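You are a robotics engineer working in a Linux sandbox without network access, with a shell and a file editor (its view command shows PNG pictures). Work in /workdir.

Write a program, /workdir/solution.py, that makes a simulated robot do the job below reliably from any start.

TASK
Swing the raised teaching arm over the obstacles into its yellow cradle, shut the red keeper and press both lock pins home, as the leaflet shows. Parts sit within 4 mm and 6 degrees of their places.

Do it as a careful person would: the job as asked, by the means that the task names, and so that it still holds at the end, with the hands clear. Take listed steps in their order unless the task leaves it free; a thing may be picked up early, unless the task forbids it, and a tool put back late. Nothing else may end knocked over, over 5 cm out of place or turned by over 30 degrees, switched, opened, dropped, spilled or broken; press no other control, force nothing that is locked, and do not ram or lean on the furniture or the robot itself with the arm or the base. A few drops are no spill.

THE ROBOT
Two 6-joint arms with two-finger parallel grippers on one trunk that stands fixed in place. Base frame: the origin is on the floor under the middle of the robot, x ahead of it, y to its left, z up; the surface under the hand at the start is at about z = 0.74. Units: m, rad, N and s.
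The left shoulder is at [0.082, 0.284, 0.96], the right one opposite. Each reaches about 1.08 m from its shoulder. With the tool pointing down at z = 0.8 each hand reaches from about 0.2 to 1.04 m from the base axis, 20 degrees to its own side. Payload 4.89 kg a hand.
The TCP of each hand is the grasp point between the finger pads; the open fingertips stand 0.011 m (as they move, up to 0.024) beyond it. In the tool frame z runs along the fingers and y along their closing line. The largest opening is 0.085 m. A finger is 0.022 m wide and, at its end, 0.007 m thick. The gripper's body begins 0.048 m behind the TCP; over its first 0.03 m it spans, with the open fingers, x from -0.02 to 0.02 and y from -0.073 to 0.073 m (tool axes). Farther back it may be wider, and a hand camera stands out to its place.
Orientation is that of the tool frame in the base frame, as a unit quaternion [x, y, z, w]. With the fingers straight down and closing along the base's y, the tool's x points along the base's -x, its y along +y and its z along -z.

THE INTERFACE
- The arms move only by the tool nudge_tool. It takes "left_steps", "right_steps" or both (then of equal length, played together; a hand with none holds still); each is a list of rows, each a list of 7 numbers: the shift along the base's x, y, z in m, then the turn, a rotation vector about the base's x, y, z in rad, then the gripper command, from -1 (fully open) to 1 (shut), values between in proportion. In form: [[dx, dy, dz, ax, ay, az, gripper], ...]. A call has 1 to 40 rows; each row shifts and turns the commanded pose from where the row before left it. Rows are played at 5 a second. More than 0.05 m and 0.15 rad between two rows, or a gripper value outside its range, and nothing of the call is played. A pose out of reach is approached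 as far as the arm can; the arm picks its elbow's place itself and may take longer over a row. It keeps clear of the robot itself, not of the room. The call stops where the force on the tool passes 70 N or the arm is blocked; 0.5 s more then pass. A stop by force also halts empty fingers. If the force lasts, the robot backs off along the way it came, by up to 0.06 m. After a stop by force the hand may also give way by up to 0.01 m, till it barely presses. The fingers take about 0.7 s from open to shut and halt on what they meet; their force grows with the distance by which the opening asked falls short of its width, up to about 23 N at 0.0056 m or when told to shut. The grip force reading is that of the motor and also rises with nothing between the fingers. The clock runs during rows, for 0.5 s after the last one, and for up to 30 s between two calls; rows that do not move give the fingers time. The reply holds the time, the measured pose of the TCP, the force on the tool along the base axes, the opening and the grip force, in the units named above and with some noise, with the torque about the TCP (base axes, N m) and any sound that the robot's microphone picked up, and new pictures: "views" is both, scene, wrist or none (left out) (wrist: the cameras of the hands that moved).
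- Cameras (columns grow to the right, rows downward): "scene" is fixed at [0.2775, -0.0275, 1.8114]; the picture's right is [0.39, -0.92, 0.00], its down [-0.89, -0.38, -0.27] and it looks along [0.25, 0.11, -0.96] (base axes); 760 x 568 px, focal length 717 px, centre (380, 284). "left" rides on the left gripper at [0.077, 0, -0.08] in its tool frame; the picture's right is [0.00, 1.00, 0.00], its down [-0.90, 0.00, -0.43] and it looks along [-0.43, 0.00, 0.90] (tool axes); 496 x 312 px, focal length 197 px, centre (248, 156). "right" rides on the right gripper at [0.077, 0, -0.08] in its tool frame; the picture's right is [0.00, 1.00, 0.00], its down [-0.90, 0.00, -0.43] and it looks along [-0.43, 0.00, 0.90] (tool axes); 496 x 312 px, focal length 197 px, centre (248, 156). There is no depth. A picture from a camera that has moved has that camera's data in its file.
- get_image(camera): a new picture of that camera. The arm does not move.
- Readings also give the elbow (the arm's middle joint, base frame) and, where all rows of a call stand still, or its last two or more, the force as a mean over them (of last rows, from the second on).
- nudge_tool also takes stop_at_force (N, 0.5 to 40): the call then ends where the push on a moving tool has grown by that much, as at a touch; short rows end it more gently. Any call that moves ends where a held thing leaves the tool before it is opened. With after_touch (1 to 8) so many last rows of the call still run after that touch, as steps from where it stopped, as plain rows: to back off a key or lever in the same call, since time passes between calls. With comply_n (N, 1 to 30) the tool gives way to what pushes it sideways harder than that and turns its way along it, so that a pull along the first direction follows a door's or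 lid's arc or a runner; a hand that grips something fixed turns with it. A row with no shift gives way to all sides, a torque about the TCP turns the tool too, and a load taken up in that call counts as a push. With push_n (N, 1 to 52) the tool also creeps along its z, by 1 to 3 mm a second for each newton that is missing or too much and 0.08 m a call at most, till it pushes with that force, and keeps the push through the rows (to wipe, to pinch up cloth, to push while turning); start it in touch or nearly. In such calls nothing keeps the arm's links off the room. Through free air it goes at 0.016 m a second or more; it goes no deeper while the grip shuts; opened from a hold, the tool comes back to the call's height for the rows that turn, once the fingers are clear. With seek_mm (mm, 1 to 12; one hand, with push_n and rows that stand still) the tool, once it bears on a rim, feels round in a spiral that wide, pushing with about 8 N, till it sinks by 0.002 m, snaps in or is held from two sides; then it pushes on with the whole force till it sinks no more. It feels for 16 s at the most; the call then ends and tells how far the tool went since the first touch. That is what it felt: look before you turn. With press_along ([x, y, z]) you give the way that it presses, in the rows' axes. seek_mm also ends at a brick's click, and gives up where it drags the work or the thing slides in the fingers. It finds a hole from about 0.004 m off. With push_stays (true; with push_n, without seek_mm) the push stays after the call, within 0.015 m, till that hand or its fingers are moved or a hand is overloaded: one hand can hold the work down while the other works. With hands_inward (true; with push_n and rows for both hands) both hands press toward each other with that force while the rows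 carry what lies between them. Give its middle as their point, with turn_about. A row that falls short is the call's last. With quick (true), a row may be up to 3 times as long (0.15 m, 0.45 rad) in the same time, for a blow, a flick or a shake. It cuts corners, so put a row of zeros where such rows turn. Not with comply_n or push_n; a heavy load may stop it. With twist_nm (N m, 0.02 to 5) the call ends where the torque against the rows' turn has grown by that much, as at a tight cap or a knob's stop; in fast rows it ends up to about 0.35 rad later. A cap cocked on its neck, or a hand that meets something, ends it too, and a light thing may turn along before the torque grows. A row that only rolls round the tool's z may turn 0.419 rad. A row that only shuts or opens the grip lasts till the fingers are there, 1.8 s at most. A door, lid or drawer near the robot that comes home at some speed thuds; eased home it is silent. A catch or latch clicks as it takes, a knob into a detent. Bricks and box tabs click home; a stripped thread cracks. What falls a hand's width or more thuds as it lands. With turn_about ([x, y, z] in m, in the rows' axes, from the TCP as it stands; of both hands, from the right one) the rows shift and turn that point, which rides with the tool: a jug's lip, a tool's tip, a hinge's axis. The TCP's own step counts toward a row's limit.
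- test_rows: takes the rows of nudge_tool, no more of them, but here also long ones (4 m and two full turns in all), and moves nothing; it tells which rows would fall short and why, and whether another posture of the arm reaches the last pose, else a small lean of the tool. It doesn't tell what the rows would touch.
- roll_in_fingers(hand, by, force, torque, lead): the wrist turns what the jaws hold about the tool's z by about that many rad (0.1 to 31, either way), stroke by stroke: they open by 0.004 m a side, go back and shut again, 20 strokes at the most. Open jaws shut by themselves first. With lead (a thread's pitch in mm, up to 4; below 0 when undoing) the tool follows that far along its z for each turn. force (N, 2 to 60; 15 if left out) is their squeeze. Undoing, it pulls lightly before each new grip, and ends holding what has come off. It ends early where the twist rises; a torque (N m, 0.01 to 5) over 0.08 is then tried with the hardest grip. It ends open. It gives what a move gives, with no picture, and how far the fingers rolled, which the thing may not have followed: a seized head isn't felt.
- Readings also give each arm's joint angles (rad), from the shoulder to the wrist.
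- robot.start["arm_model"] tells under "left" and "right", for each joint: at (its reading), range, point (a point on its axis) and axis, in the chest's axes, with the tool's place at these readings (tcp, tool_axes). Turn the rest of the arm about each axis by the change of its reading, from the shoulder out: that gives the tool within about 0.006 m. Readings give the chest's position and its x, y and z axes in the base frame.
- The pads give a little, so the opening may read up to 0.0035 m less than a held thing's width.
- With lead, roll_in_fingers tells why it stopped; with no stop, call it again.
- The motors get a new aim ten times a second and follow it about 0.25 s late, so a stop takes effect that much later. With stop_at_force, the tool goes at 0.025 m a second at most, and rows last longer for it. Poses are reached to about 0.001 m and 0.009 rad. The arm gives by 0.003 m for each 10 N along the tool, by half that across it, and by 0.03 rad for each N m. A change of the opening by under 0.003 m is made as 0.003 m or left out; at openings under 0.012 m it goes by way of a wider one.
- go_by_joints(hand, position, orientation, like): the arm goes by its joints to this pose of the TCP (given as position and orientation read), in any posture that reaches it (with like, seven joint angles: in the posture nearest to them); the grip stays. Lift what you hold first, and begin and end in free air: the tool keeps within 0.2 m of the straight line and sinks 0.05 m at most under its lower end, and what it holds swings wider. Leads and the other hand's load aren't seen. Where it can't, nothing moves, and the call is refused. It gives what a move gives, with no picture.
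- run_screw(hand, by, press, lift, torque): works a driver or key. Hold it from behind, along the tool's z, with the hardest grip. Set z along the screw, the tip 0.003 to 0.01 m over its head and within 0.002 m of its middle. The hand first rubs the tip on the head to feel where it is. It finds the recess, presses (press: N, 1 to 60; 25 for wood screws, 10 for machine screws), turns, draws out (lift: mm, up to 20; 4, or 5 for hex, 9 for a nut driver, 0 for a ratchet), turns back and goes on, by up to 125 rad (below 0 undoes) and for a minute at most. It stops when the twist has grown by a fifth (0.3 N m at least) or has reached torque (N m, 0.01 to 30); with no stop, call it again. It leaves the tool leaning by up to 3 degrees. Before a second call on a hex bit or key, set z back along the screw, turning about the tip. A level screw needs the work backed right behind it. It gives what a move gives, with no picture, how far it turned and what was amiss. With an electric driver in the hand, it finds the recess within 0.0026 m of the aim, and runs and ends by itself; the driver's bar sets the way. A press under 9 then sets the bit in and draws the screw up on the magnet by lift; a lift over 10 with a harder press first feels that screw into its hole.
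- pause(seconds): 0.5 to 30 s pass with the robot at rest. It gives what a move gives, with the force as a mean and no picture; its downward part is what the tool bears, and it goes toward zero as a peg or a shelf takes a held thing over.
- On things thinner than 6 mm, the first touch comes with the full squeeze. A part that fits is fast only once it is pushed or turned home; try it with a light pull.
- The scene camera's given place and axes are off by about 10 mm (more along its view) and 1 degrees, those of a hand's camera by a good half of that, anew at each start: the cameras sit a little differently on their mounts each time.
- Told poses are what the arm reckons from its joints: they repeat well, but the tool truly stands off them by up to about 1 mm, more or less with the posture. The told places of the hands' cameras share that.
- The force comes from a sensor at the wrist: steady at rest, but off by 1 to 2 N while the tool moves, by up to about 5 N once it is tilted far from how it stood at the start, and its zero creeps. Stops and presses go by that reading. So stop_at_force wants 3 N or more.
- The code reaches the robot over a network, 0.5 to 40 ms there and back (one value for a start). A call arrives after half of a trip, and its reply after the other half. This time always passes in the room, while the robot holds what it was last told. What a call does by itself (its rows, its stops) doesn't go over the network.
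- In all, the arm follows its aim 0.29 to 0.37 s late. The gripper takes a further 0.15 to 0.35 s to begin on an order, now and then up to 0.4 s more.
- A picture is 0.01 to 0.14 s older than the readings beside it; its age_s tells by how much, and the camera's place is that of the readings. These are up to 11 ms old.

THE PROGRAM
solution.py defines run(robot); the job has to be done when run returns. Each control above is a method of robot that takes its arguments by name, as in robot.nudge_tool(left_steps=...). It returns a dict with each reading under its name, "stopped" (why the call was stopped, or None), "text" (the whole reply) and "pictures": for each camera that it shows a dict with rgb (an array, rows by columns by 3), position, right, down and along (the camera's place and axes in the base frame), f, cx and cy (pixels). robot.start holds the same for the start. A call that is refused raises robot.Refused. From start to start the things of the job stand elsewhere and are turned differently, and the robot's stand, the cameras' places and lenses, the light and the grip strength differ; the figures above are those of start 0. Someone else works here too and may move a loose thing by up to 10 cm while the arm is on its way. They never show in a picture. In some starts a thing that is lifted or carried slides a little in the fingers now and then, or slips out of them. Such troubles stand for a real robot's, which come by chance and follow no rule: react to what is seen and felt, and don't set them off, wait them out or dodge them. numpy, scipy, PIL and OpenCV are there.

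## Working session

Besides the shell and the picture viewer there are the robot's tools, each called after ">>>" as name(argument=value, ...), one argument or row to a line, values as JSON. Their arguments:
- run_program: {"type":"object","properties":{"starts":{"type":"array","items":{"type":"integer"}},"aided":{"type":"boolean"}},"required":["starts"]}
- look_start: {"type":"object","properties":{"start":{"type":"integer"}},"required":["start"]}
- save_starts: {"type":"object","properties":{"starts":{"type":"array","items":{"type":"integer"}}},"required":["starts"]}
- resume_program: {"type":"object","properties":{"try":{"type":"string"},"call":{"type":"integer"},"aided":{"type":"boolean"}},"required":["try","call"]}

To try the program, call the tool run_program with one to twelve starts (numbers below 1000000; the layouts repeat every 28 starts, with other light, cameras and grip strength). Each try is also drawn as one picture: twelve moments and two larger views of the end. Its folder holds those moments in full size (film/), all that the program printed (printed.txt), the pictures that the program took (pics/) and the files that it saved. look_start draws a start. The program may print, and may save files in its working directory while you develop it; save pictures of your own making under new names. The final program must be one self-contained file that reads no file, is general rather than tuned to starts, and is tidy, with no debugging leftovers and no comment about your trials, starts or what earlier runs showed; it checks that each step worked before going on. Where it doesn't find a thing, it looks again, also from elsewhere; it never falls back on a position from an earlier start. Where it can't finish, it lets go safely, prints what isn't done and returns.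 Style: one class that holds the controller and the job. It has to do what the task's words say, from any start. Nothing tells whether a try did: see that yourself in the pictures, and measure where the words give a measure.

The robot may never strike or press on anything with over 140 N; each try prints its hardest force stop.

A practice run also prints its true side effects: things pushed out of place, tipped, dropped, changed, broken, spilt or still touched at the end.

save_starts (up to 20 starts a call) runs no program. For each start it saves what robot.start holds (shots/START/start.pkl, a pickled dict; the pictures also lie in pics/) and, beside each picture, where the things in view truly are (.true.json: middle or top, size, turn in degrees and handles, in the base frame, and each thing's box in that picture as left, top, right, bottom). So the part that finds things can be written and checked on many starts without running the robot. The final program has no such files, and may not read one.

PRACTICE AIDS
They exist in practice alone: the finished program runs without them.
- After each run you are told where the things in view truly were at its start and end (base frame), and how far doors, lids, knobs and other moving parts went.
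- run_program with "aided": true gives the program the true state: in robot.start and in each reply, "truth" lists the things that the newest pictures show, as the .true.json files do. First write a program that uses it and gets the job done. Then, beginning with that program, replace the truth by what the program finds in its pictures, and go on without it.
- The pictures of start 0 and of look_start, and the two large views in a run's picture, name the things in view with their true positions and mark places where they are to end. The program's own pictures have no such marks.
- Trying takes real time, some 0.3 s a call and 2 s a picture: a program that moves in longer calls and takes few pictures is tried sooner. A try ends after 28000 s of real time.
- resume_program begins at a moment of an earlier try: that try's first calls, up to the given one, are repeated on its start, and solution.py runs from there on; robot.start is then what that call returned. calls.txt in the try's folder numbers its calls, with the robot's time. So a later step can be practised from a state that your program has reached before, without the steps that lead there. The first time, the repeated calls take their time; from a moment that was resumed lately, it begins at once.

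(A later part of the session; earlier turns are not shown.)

View /workdir/w/m1.png

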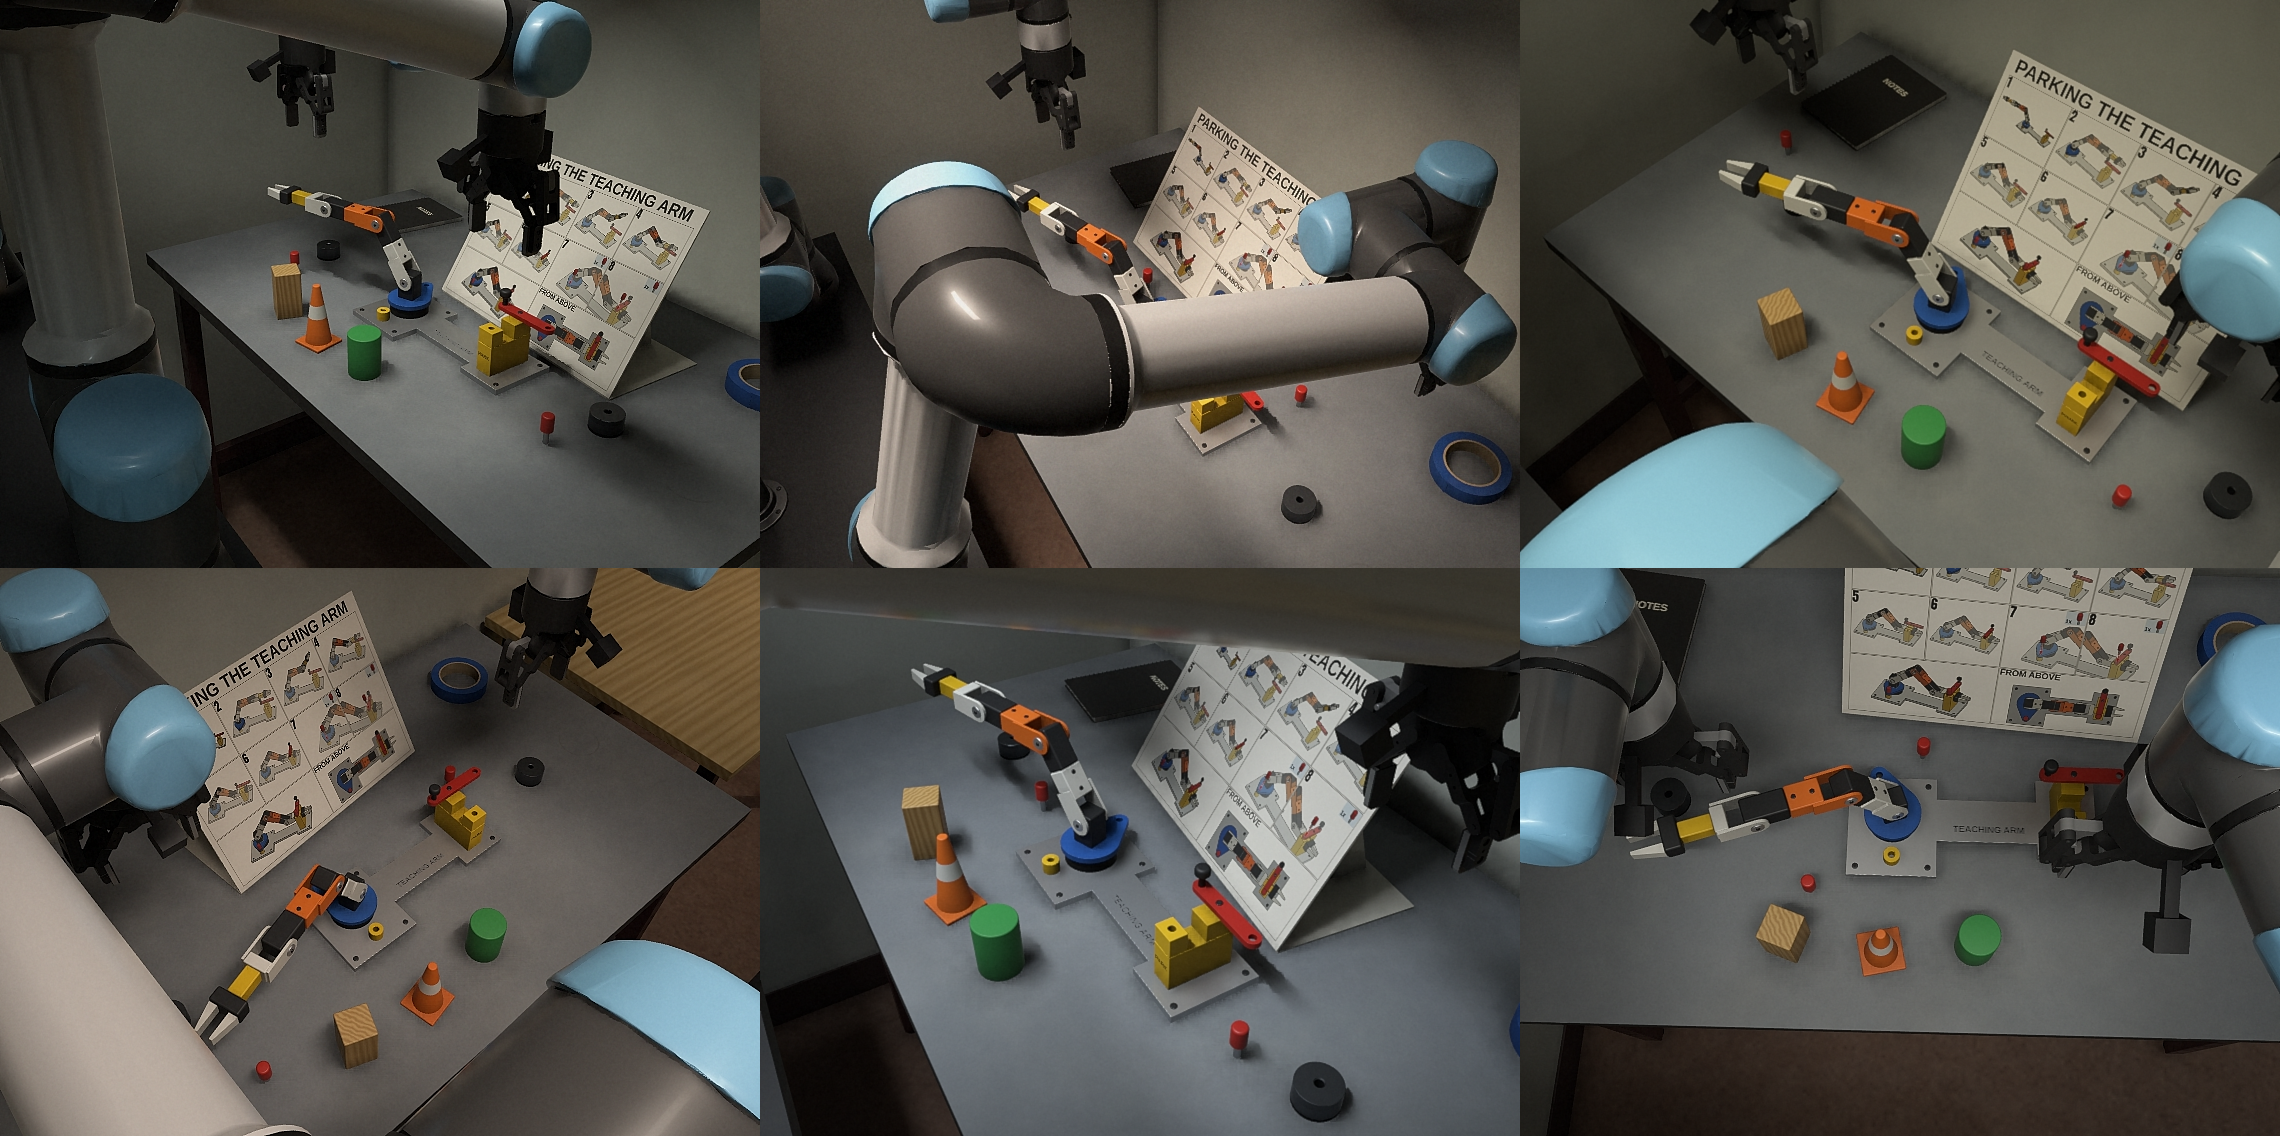

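```bash
cd /workdir; for s in 12 13 16 17 24 25 26 27; do awk "/^--- $s /{f=1;print;next} /^---/{f=0} f" w/sum.txt | grep -v -e cone -e pillar -e cylinder -e forearm -e "arm hand" -e holder; done; grep "lock pin" w/sum.txt | awk '{print $5,$7,$8,$9}' | sort | uniq -c
```

```text
--- 12 [0.5306, 0.1814, 1.1189] [0.636, -0.3926, 1.0179] [0.17 0.55 1.47] 780.3 196.7 [-0.0001, 0.0001, 0.96]
   keeper bar [0.706, -0.12, 0.832]   [0.706, -0.118, 0.824] 90.0 [[0.706, -0.085, 0.853]]  slr
   lock pin [0.608, -0.288, 0.763] -170.0 0    [0.74, 0.786] slr
   lock pin [0.685, 0.176, 0.763] -162.0 0    [0.74, 0.786] slr
   masking tape [0.95, -0.39, 0.752] -83.0 0    [0.74, 0.765] slr
   teaching arm turntable [0.674, 0.111, 0.786]   [0.67, 0.11, 0.767] -160.0   slr
   teaching arm upper link [0.657, 0.145, 0.869]   [0.67, 0.11, 0.81] 16.0   slr
--- 13 [0.557, 0.3229, 1.1064] [0.5322, -0.1751, 1.0731] [ 0.43 -0.02  1.76] 719.7 196.7 [-0.0002, 0.0, 0.96]
   keeper bar [0.706, -0.17, 0.832]   [0.706, -0.168, 0.824] 90.0 [[0.706, -0.135, 0.853]]  slr
   lock pin [0.689, 0.471, 0.763] -54.0 0    [0.74, 0.786] slr
   lock pin [0.705, -0.113, 0.763] 145.0 0    [0.74, 0.786] slr
   teaching arm turntable [0.674, 0.061, 0.786]   [0.67, 0.06, 0.767] -160.0   slr
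   teaching arm upper link [0.657, 0.095, 0.869]   [0.67, 0.06, 0.81] 16.0   slr
--- 16 [0.5753, 0.2764, 1.0694] [0.6826, -0.1894, 1.0201] [0.54 0.55 1.6 ] 580.9 196.7 [-0.0, -0.0001, 0.9601]
   keeper bar [0.806, -0.07, 0.832]   [0.806, -0.068, 0.824] 90.0 [[0.806, -0.035, 0.853]]  slr
   lock pin [0.791, -0.185, 0.763] 78.0 0    [0.74, 0.786] slr
   lock pin [0.801, 0.232, 0.763] 68.0 0    [0.74, 0.786] slr
   teaching arm turntable [0.774, 0.161, 0.786]   [0.77, 0.16, 0.767] -160.0   slr
   teaching arm upper link [0.757, 0.195, 0.869]   [0.77, 0.16, 0.81] 16.0   slr
--- 17 [0.6187, 0.2032, 1.0251] [0.5002, -0.2533, 1.0784] [-0.15 -0.8   1.5 ] 780.3 196.7 [-0.0001, -0.0, 0.9599]
   keeper bar [0.606, -0.22, 0.832]   [0.606, -0.218, 0.824] 90.0 [[0.606, -0.185, 0.853]]  slr
   leaflet [0.776, -0.157, 0.873] -97.0 0    [0.74, 1.005] slr
   lock pin [0.531, -0.116, 0.763] -85.0 0    [0.74, 0.786] slr
   lock pin [0.625, 0.063, 0.759] 168.0 90    [0.748, 0.769] slr
   notebook [0.85, 0.39, 0.746] -97.0 0    [0.74, 0.753] slr
   teaching arm turntable [0.574, 0.011, 0.786]   [0.57, 0.01, 0.767] -160.0   slr
   teaching arm upper link [0.557, 0.045, 0.869]   [0.57, 0.01, 0.81] 16.0   slr
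--- 24 [0.5793, 0.4021, 1.0934] [0.5375, -0.1581, 1.0958] [ 0.51 -0.51  1.54] 606.1 196.7 [-0.0001, 0.0001, 0.9599]
   keeper bar [0.806, -0.12, 0.832]   [0.806, -0.118, 0.824] 90.0 [[0.806, -0.085, 0.853]]  slr
   lock pin [0.631, -0.192, 0.763] -100.0 0    [0.74, 0.786] slr
   lock pin [0.828, 0.473, 0.763] 134.0 0    [0.74, 0.786] slr
   teaching arm upper link [0.757, 0.145, 0.869]   [0.77, 0.11, 0.81] 16.0   slr
--- 25 [0.5612, 0.287, 1.0756] [0.5574, -0.2646, 1.0975] [ 0.22 -0.04  1.76] 647.6 196.7 [0.0001, 0.0, 0.96]
   keeper bar [0.606, -0.27, 0.832]   [0.606, -0.268, 0.824] 90.0 [[0.606, -0.235, 0.853]]  slr
   lock pin [0.547, 0.383, 0.763] 54.0 0    [0.74, 0.786] slr
   lock pin [0.651, -0.179, 0.763] -18.0 0    [0.74, 0.786] slr
   notebook [0.85, 0.34, 0.746] -97.0 0    [0.74, 0.753] slr
   teaching arm turntable [0.574, -0.039, 0.786]   [0.57, -0.04, 0.767] -160.0   slr
   teaching arm upper link [0.557, -0.005, 0.869]   [0.57, -0.04, 0.81] 16.0   slr
--- 26 [0.5328, 0.1747, 1.1185] [0.6428, -0.3775, 1.1127] [-0.15 -0.92  2.07] 780.3 196.7 [0.0001, -0.0, 0.9601]
   keeper bar [0.656, -0.22, 0.832]   [0.656, -0.218, 0.824] 90.0 [[0.656, -0.185, 0.853]]  slr
   lock pin [0.539, -0.305, 0.763] 44.0 0    [0.74, 0.786] slr
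   lock pin [0.567, 0.149, 0.763] 146.0 0    [0.74, 0.786] slr
   teaching arm turntable [0.624, 0.012, 0.786]   [0.62, 0.01, 0.767] -160.0   slr
   teaching arm upper link [0.607, 0.045, 0.869]   [0.62, 0.01, 0.81] 16.0   slr
--- 27 [0.5698, 0.2385, 1.1197] [0.6434, -0.3094, 1.0421] [ 0.44 -0.05  1.72] 769.2 196.7 [-0.0002, -0.0003, 0.9602]
   keeper bar [0.706, -0.12, 0.832]   [0.706, -0.118, 0.824] 90.0 [[0.706, -0.085, 0.853]]  slr
   lock pin [0.752, -0.212, 0.763] 24.0 0    [0.74, 0.786] slr
   lock pin [0.756, 0.279, 0.763] 135.0 0    [0.74, 0.786] slr
   masking tape [0.95, -0.39, 0.752] -83.0 0    [0.74, 0.765] slr
   teaching arm turntable [0.674, 0.112, 0.786]   [0.67, 0.11, 0.767] -160.0   slr
   teaching arm upper link [0.657, 0.145, 0.869]   [0.67, 0.11, 0.81] 16.0   slr
      1 0.759] 90 [0.748, 0.769]
     55 0.763] 0 [0.74, 0.786]
```

View /workdir/w/m2.png

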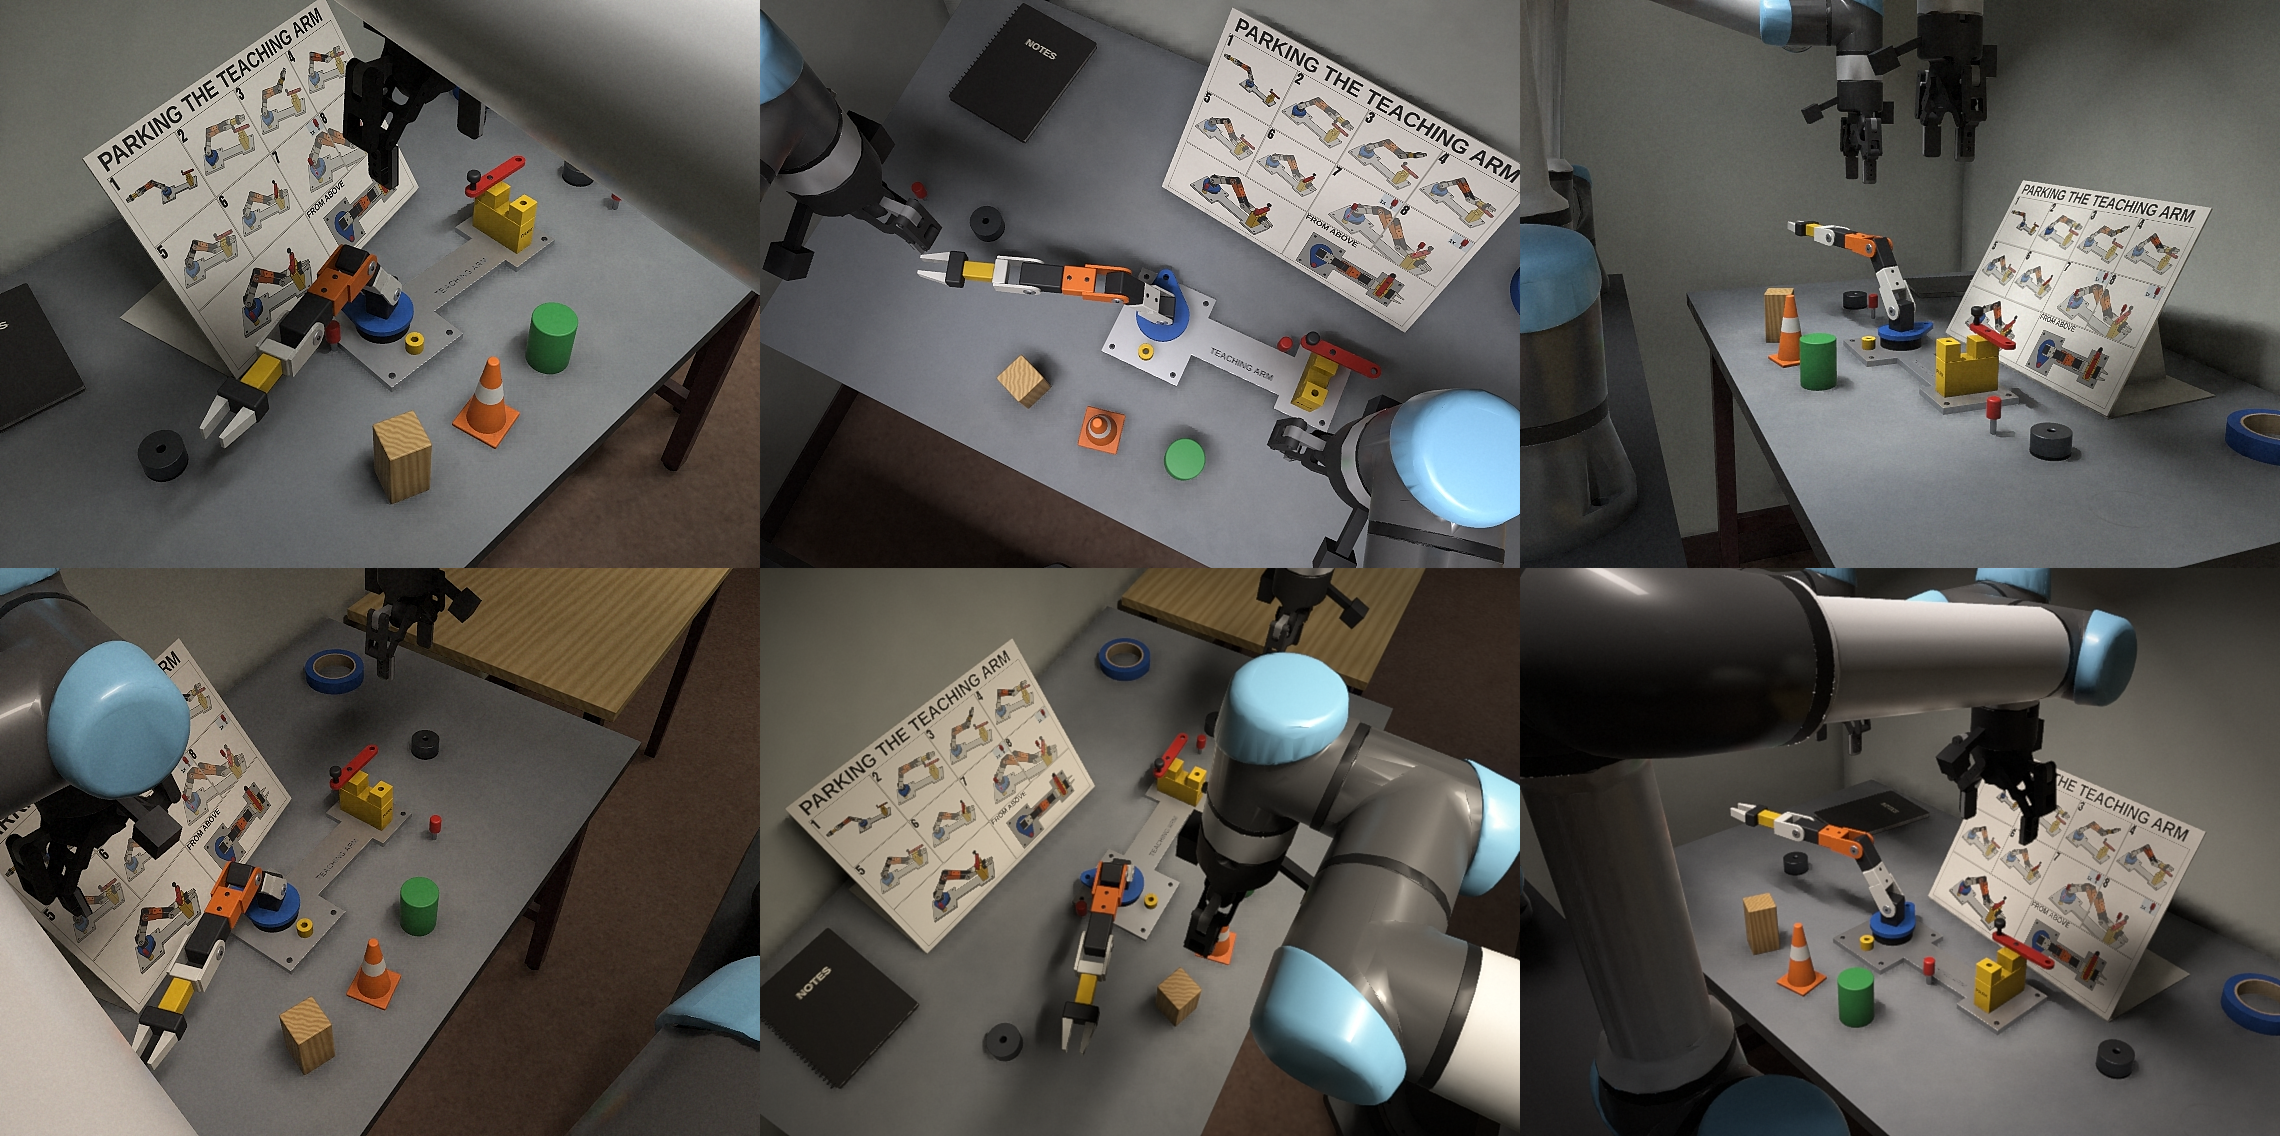

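```bash
cd /workdir; cat > w/base.py <<'E'
import numpy as np, cv2, pickle
from scipy.spatial.transform import Rotation as Rot
np.set_printoptions(precision=4,suppress=True,linewidth=200)
DOWN=Rot.from_quat([0,1,0,0])
def down(yaw=0,pitch=0,roll=0):
    return Rot.from_euler('z',yaw,degrees=True)*Rot.from_euler('y',-pitch,degrees=True)*Rot.from_euler('x',roll,degrees=True)*DOWN
class B:
    def __init__(s,robot):
        s.r=robot; s.st=robot.start; s.g={h:float(np.clip(1-2*s.st[h+'_finger_gap']/0.085,-1,1)) for h in('left','right')}; s.shots=[]
    def pos(s,h): return np.array(s.st[h+'_position'])
    def rot(s,h): return Rot.from_quat(s.st[h+'_orientation'])
    def rows(s,h,rows,**k):
        for i in range(0,len(rows),40):
            s.st=s.r.nudge_tool(**{h+'_steps':[[float(x) for x in r] for r in rows[i:i+40]]},**k)
            s.log(h)
            if s.st['stopped']: break
    def log(s,h):
        print(f"{s.st['clock']:.1f}",h,s.pos(h),(s.rot(h)*DOWN.inv()).as_euler('ZYX',degrees=True).round(1),'F',s.st[h+'_ft_force'],'T',s.st[h+'_torque'],'gap',s.st[h+'_finger_gap'],s.st[h+'_gripper_force'],s.st['stopped'])
    def path(s,h,poses,v=0.04,w=0.14,**k):
        p,R=s.pos(h),s.rot(h); rows=[]
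        for q,Q in poses:
            q=p if q is None else np.array(q,float); Q=R if Q is None else Q
            d=q-p; a=(Q*R.inv()).as_rotvec()
            n=int(max(1,np.ceil(np.linalg.norm(d)/v),np.ceil(np.linalg.norm(a)/w)))
            rows+=[[*(d/n),*(a/n),s.g[h]]]*n; p,R=q,Q
        s.rows(h,rows,**k)
    def move(s,h,p=None,R=None,**k): s.path(h,[(p,R)],**k)
    def grip(s,h,gap):
        s.g[h]=float(np.clip(1-2*gap/0.085,-1,1)); s.rows(h,[[0]*6+[s.g[h]]]*2)
    def pic(s,h):
        r=s.r.get_image(camera=h); p=r['pictures'][h]; s.shots.append(p); s.truth=r.get('truth'); return p
    def look(s,h,target,dist,R):
        along=R.apply([-0.43,0,0.903]); cam=np.array(target)-dist*along
        return cam-R.apply([0.077,0,-0.08])
    def save(s): pickle.dump(s.shots,open('shots.pkl','wb'))
E
cat w/base.py > solution.py; cat >> solution.py <<'E'
def run(robot):
    b=B(robot); h='right'
    print(robot.start.get('truth'))
    b.move('left',[0.5,0.55,1.1])
    c=np.array([0.825,0.01]); yaw=-8
    Rz=Rot.from_euler('z',yaw,degrees=True)
    R=down(yaw,30)
    b.move(h,[0.6,-0.12,1.08],R)
    for t in (0.75,0.5,0.22):
        for y in ((-0.11,0.0,0.11) if t!=0.5 else (0.11,0,-0.11)):
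            if t<0.3 and y>0.05: continue
            tgt=np.array([*c,0.74])+Rz.apply([-0.0965+0.135*t,y,0.265*t])
            b.move(h,b.look(h,tgt,0.15 if t>0.3 else 0.17,R),R); b.pic(h)
    b.move(h,[0.6,-0.12,1.08])
    b.pic('scene')
    b.save()
E
```

```text
(no output)
```

>>> run_program(
  starts=[4],
  aided=true,
)

```text
start 4: the program ran to its end; ended at 18 s after 20 calls; force stops 0; side effects: none; picture: runs/003_start4/film.png
truly, at the start (base frame, m): lock pin middle [0.662, 0.364, 0.763], turned -7.0 degrees; lock pin middle [0.47, -0.288, 0.763], turned -32.0 degrees; teaching arm hand middle [0.489, 0.282, 0.909], turned to -42.0 degrees (shut 0.0, open -42.0); teaching arm forearm middle [0.526, 0.18, 0.906], turned to 28.0 degrees (shut 0.0, open 28.0); keeper bar middle [0.606, -0.17, 0.832], turned to 90.0 degrees (shut 0.0, open 90.0); teaching arm upper link middle [0.557, 0.095, 0.869], turned to 16.0 degrees (shut 0.0, open 16.0); pin holder middle [0.59, 0.36, 0.753], turned -90.0 degrees; wooden pillar middle [0.4, 0.19, 0.782], turned -110.0 degrees; pin holder middle [0.59, -0.36, 0.753], turned -90.0 degrees; teaching arm turntable middle [0.574, 0.061, 0.786], turned to -160.0 degrees (shut 0.0, open -160.0); green cylinder middle [0.4, -0.05, 0.775], turned -90.0 degrees; leaflet middle [0.825, 0.01, 0.873], turned -98.0 degrees; marker cone middle [0.39, 0.07, 0.792], turned -78.0 degrees
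truly, at the end (base frame, m): lock pin middle [0.662, 0.364, 0.763], turned -7.0 degrees; keeper bar middle [0.606, -0.17, 0.832], turned to 90.0 degrees (shut 0.0, open 90.0); teaching arm upper link middle [0.557, 0.095, 0.869], turned to 16.0 degrees (shut 0.0, open 16.0); teaching arm hand middle [0.489, 0.282, 0.909], turned to -42.0 degrees (shut 0.0, open -42.0); teaching arm turntable middle [0.574, 0.061, 0.786], turned to -160.0 degrees (shut 0.0, open -160.0); teaching arm forearm middle [0.526, 0.18, 0.906], turned to 28.0 degrees (shut 0.0, open 28.0); leaflet middle [0.825, 0.01, 0.873], turned -98.0 degrees; green cylinder middle [0.4, -0.05, 0.775], turned -90.0 degrees; pin holder middle [0.59, 0.36, 0.753], turned -90.0 degrees; pin holder middle [0.59, -0.36, 0.753], turned -90.0 degrees; marker cone middle [0.39, 0.07, 0.792], turned -78.0 degrees
truly, parts that move: teaching arm hand turns from 0 (shut) to -42 (open) degrees: -42 at the start, -42 to -42 on the way, -42 at the end; teaching arm forearm turns from 0 (shut) to 28 (open) degrees: 28 at the start, 28 to 28 on the way, 28 at the end; keeper bar turns from 0 (shut) to 90 (open) degrees: 90 at the start, 90 to 90 on the way, 90 at the end; teaching arm upper link turns from 0 (shut) to 16 (open) degrees: 16 at the start, 16 to 16 on the way, 16 at the end; teaching arm turntable turns from 0 (shut) to -160 (open) degrees: -160 at the start, -160 to -160 on the way, -160 at the end
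shut_open': [0.0, 90.0]}, {'name': 'teaching arm upper link', 'centre': [0.557, 0.095, 0.869], 'moves': 'turns', 'axis': [0.94, 0.34, 0.0], 'pivot': [0.57, 0.06, 0.81], 'now': 16.0, 'shut_open': [0.0, 16.0]}, {'name': 'pin holder', 'centre': [0.59, 0.36, 0.753], 'size': [0.048, 0.048, 0.027], 'yaw': -90.0, 'tilt': 0, 'foot_top_z': [0.74, 0.767]}, {'name': 'wooden pillar', 'centre': [0.4, 0.19, 0.782], 'size': [0.045, 0.045, 0.085], 'yaw': -110.0, 'tilt': 0, 'foot_top_z': [0.74, 0.825]}, {'name': 'pin holder', 'centre': [0.59, -0.36, 0.753], 'size': [0.048, 0.048, 0.027], 'yaw': -90.0, 'tilt': 0, 'foot_top_z': [0.74, 0.767]}, {'name': 'teaching arm turntable', 'centre': [0.574, 0.061, 0.786], 'moves': 'turns', 'axis': [0.0, 0.0, 1.0], 'pivot': [0.57, 0.06, 0.767], 'now': -160.0, 'shut_open': [0.0, -160.0]}, {'name': 'green cylinder', 'centre': [0.4, -0.05, 0.775], 'size': [0.052, 0.052, 0.07], 'yaw': -90.0, 'tilt': 0, 'foot_top_z': [0.74, 0.81]}, {'name': 'leaflet', 'centre': [0.825, 0.01, 0.873], 'size': [0.42, 0.193, 0.265], 'yaw': -98.0, 'tilt': 0, 'foot_top_z': [0.74, 1.005]}, {'name': 'marker cone', 'centre': [0.39, 0.07, 0.792], 'size': [0.056, 0.056, 0.105], 'yaw': -78.0, 'tilt': 0, 'foot_top_z': [0.74, 0.845]}]
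2.1 left [0.4998 0.5493 1.0998] [ 0.  -0.1 -0.1] F [-0.1, -0.1, -0.1] T [0.05, 0.0, 0.0] gap 0.0851 0.1 None
3.6 right [ 0.6004 -0.1204  1.0803] [ -7.9 -29.9  -0. ] F [0.8, -0.1, 0.8] T [0.06, 0.09, 0.01] gap 0.0851 0.0 None
5.4 right [ 0.7975 -0.0965  0.9934] [ -7.8 -29.7  -0.1] F [0.5, 0.5, 1.0] T [-0.06, 0.1, -0.05] gap 0.0851 0.1 None
7.6 right [0.8133 0.0115 0.993 ] [ -8.  -30.5   0.2] F [0.8, 0.0, 0.7] T [0.01, 0.13, -0.03] gap 0.0851 0.0 None
8.9 right [0.8284 0.1206 0.9929] [ -8.3 -30.   -0.4] F [0.7, 0.2, 0.9] T [0.03, 0.12, -0.03] gap 0.0851 0.0 None
10.0 right [0.7947 0.1251 0.9269] [ -7.7 -30.1   0.4] F [0.9, 0.1, 1.0] T [0.03, 0.18, -0.02] gap 0.0851 0.2 None
12.2 right [0.7795 0.0171 0.9264] [ -8.4 -29.9  -0. ] F [0.7, 0.1, 1.1] T [-0.01, 0.13, -0.02] gap 0.0851 0.1 None
13.5 right [ 0.7636 -0.0928  0.927 ] [ -7.9 -30.    0.1] F [0.4, 0.3, 1.2] T [-0.01, 0.14, -0.03] gap 0.0851 0.1 None
14.8 right [ 0.711  -0.0846  0.8647] [ -7.8 -30.1  -0. ] F [1.0, 0.4, 0.8] T [0.01, 0.14, -0.03] gap 0.0851 0.1 None
16.1 right [0.7249 0.0244 0.8626] [ -7.9 -29.9  -0.1] F [0.7, 0.2, 0.9] T [0.01, 0.1, -0.03] gap 0.0851 0.1 None
18.4 right [ 0.6007 -0.1205  1.0805] [ -7.8 -30.   -0. ] F [0.8, 0.3, 0.7] T [-0.03, 0.12, -0.04] gap 0.0851 0.0 None
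```

```bash
cd /workdir; ls runs/003_start4 runs/003_start4/pics; cat runs/003_start4/calls.txt | cut -c1-200| head -8; cat > w/mont.py <<'E'
import sys,pickle,numpy as np,cv2,glob
from PIL import Image
# usage: mont.py out cols scale rot files...
out,cols,sc,rot=sys.argv[1],int(sys.argv[2]),float(sys.argv[3]),int(sys.argv[4])
ims=[Image.open(f).convert('RGB') for f in sys.argv[5:]]
ims=[i.resize((int(i.width*sc),int(i.height*sc)),Image.LANCZOS).rotate(rot) for i in ims]
w=max(i.width for i in ims);h=max(i.height for i in ims)
m=Image.new('RGB',(w*cols,h*((len(ims)+cols-1)//cols)))
for k,i in enumerate(ims): m.paste(i,(w*(k%cols),h*(k//cols)))
m.save(out)
E
python3 w/mont.py w/a.png 2 2 180 runs/003_start4/pics/*right.png
```

```text
runs/003_start4:
calls.txt
film
film.png
pics
printed.txt
shots.pkl
solution.py

runs/003_start4/pics:
000_left.json
000_left.png
000_right.json
000_right.png
000_scene.json
000_scene.png
005_right.json
005_right.png
007_right.json
007_right.png
009_right.json
009_right.png
011_right.json
011_right.png
014_right.json
014_right.png
016_right.json
016_right.png
018_right.json
018_right.png
020_right.json
020_right.png
023_scene.json
023_scene.png
1 2.1 s nudge_tool
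2 3.6 s nudge_tool
3 5.4 s nudge_tool
4 5.5 s get_image
5 7.6 s nudge_tool
6 7.7 s get_image
7 8.9 s nudge_tool
8 8.9 s get_image
```

View /workdir/w/a.png

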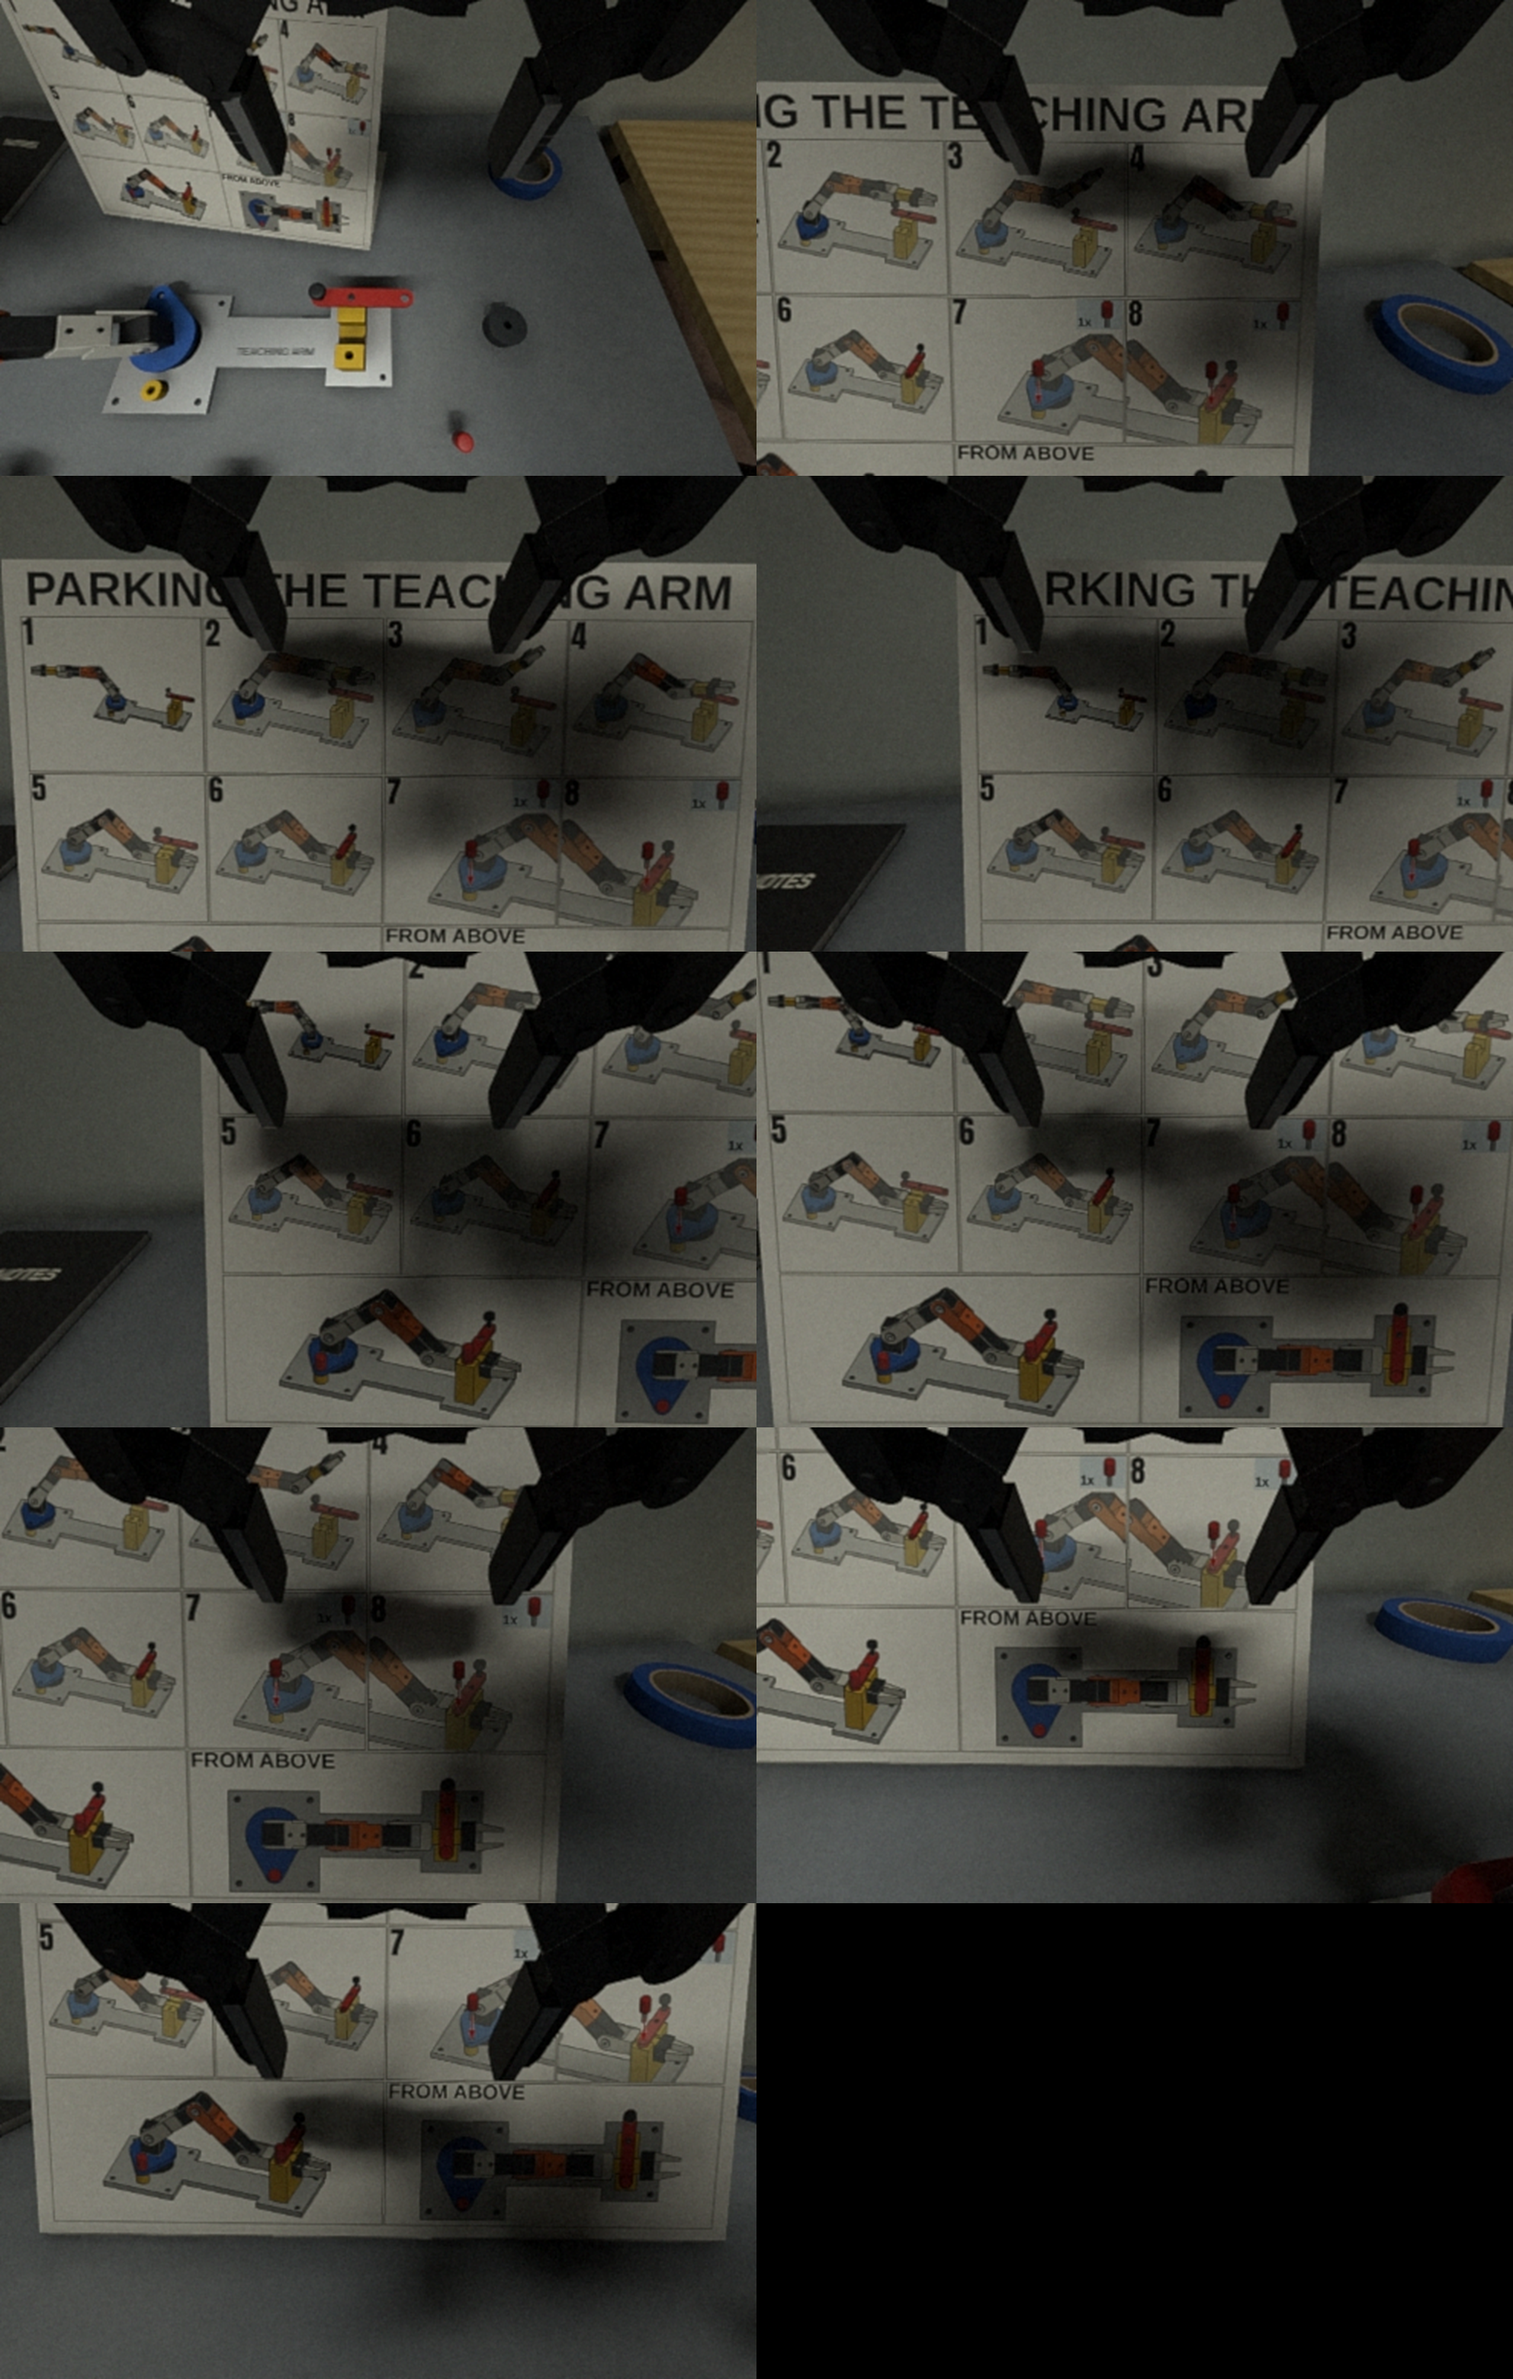

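```bash
cd /workdir; python3 w/mont.py w/a.png 5 0.7 180 $(for s in $(seq 0 27); do echo shots/$s/pics/000_right.png; done)
```

```text
(no output)
```

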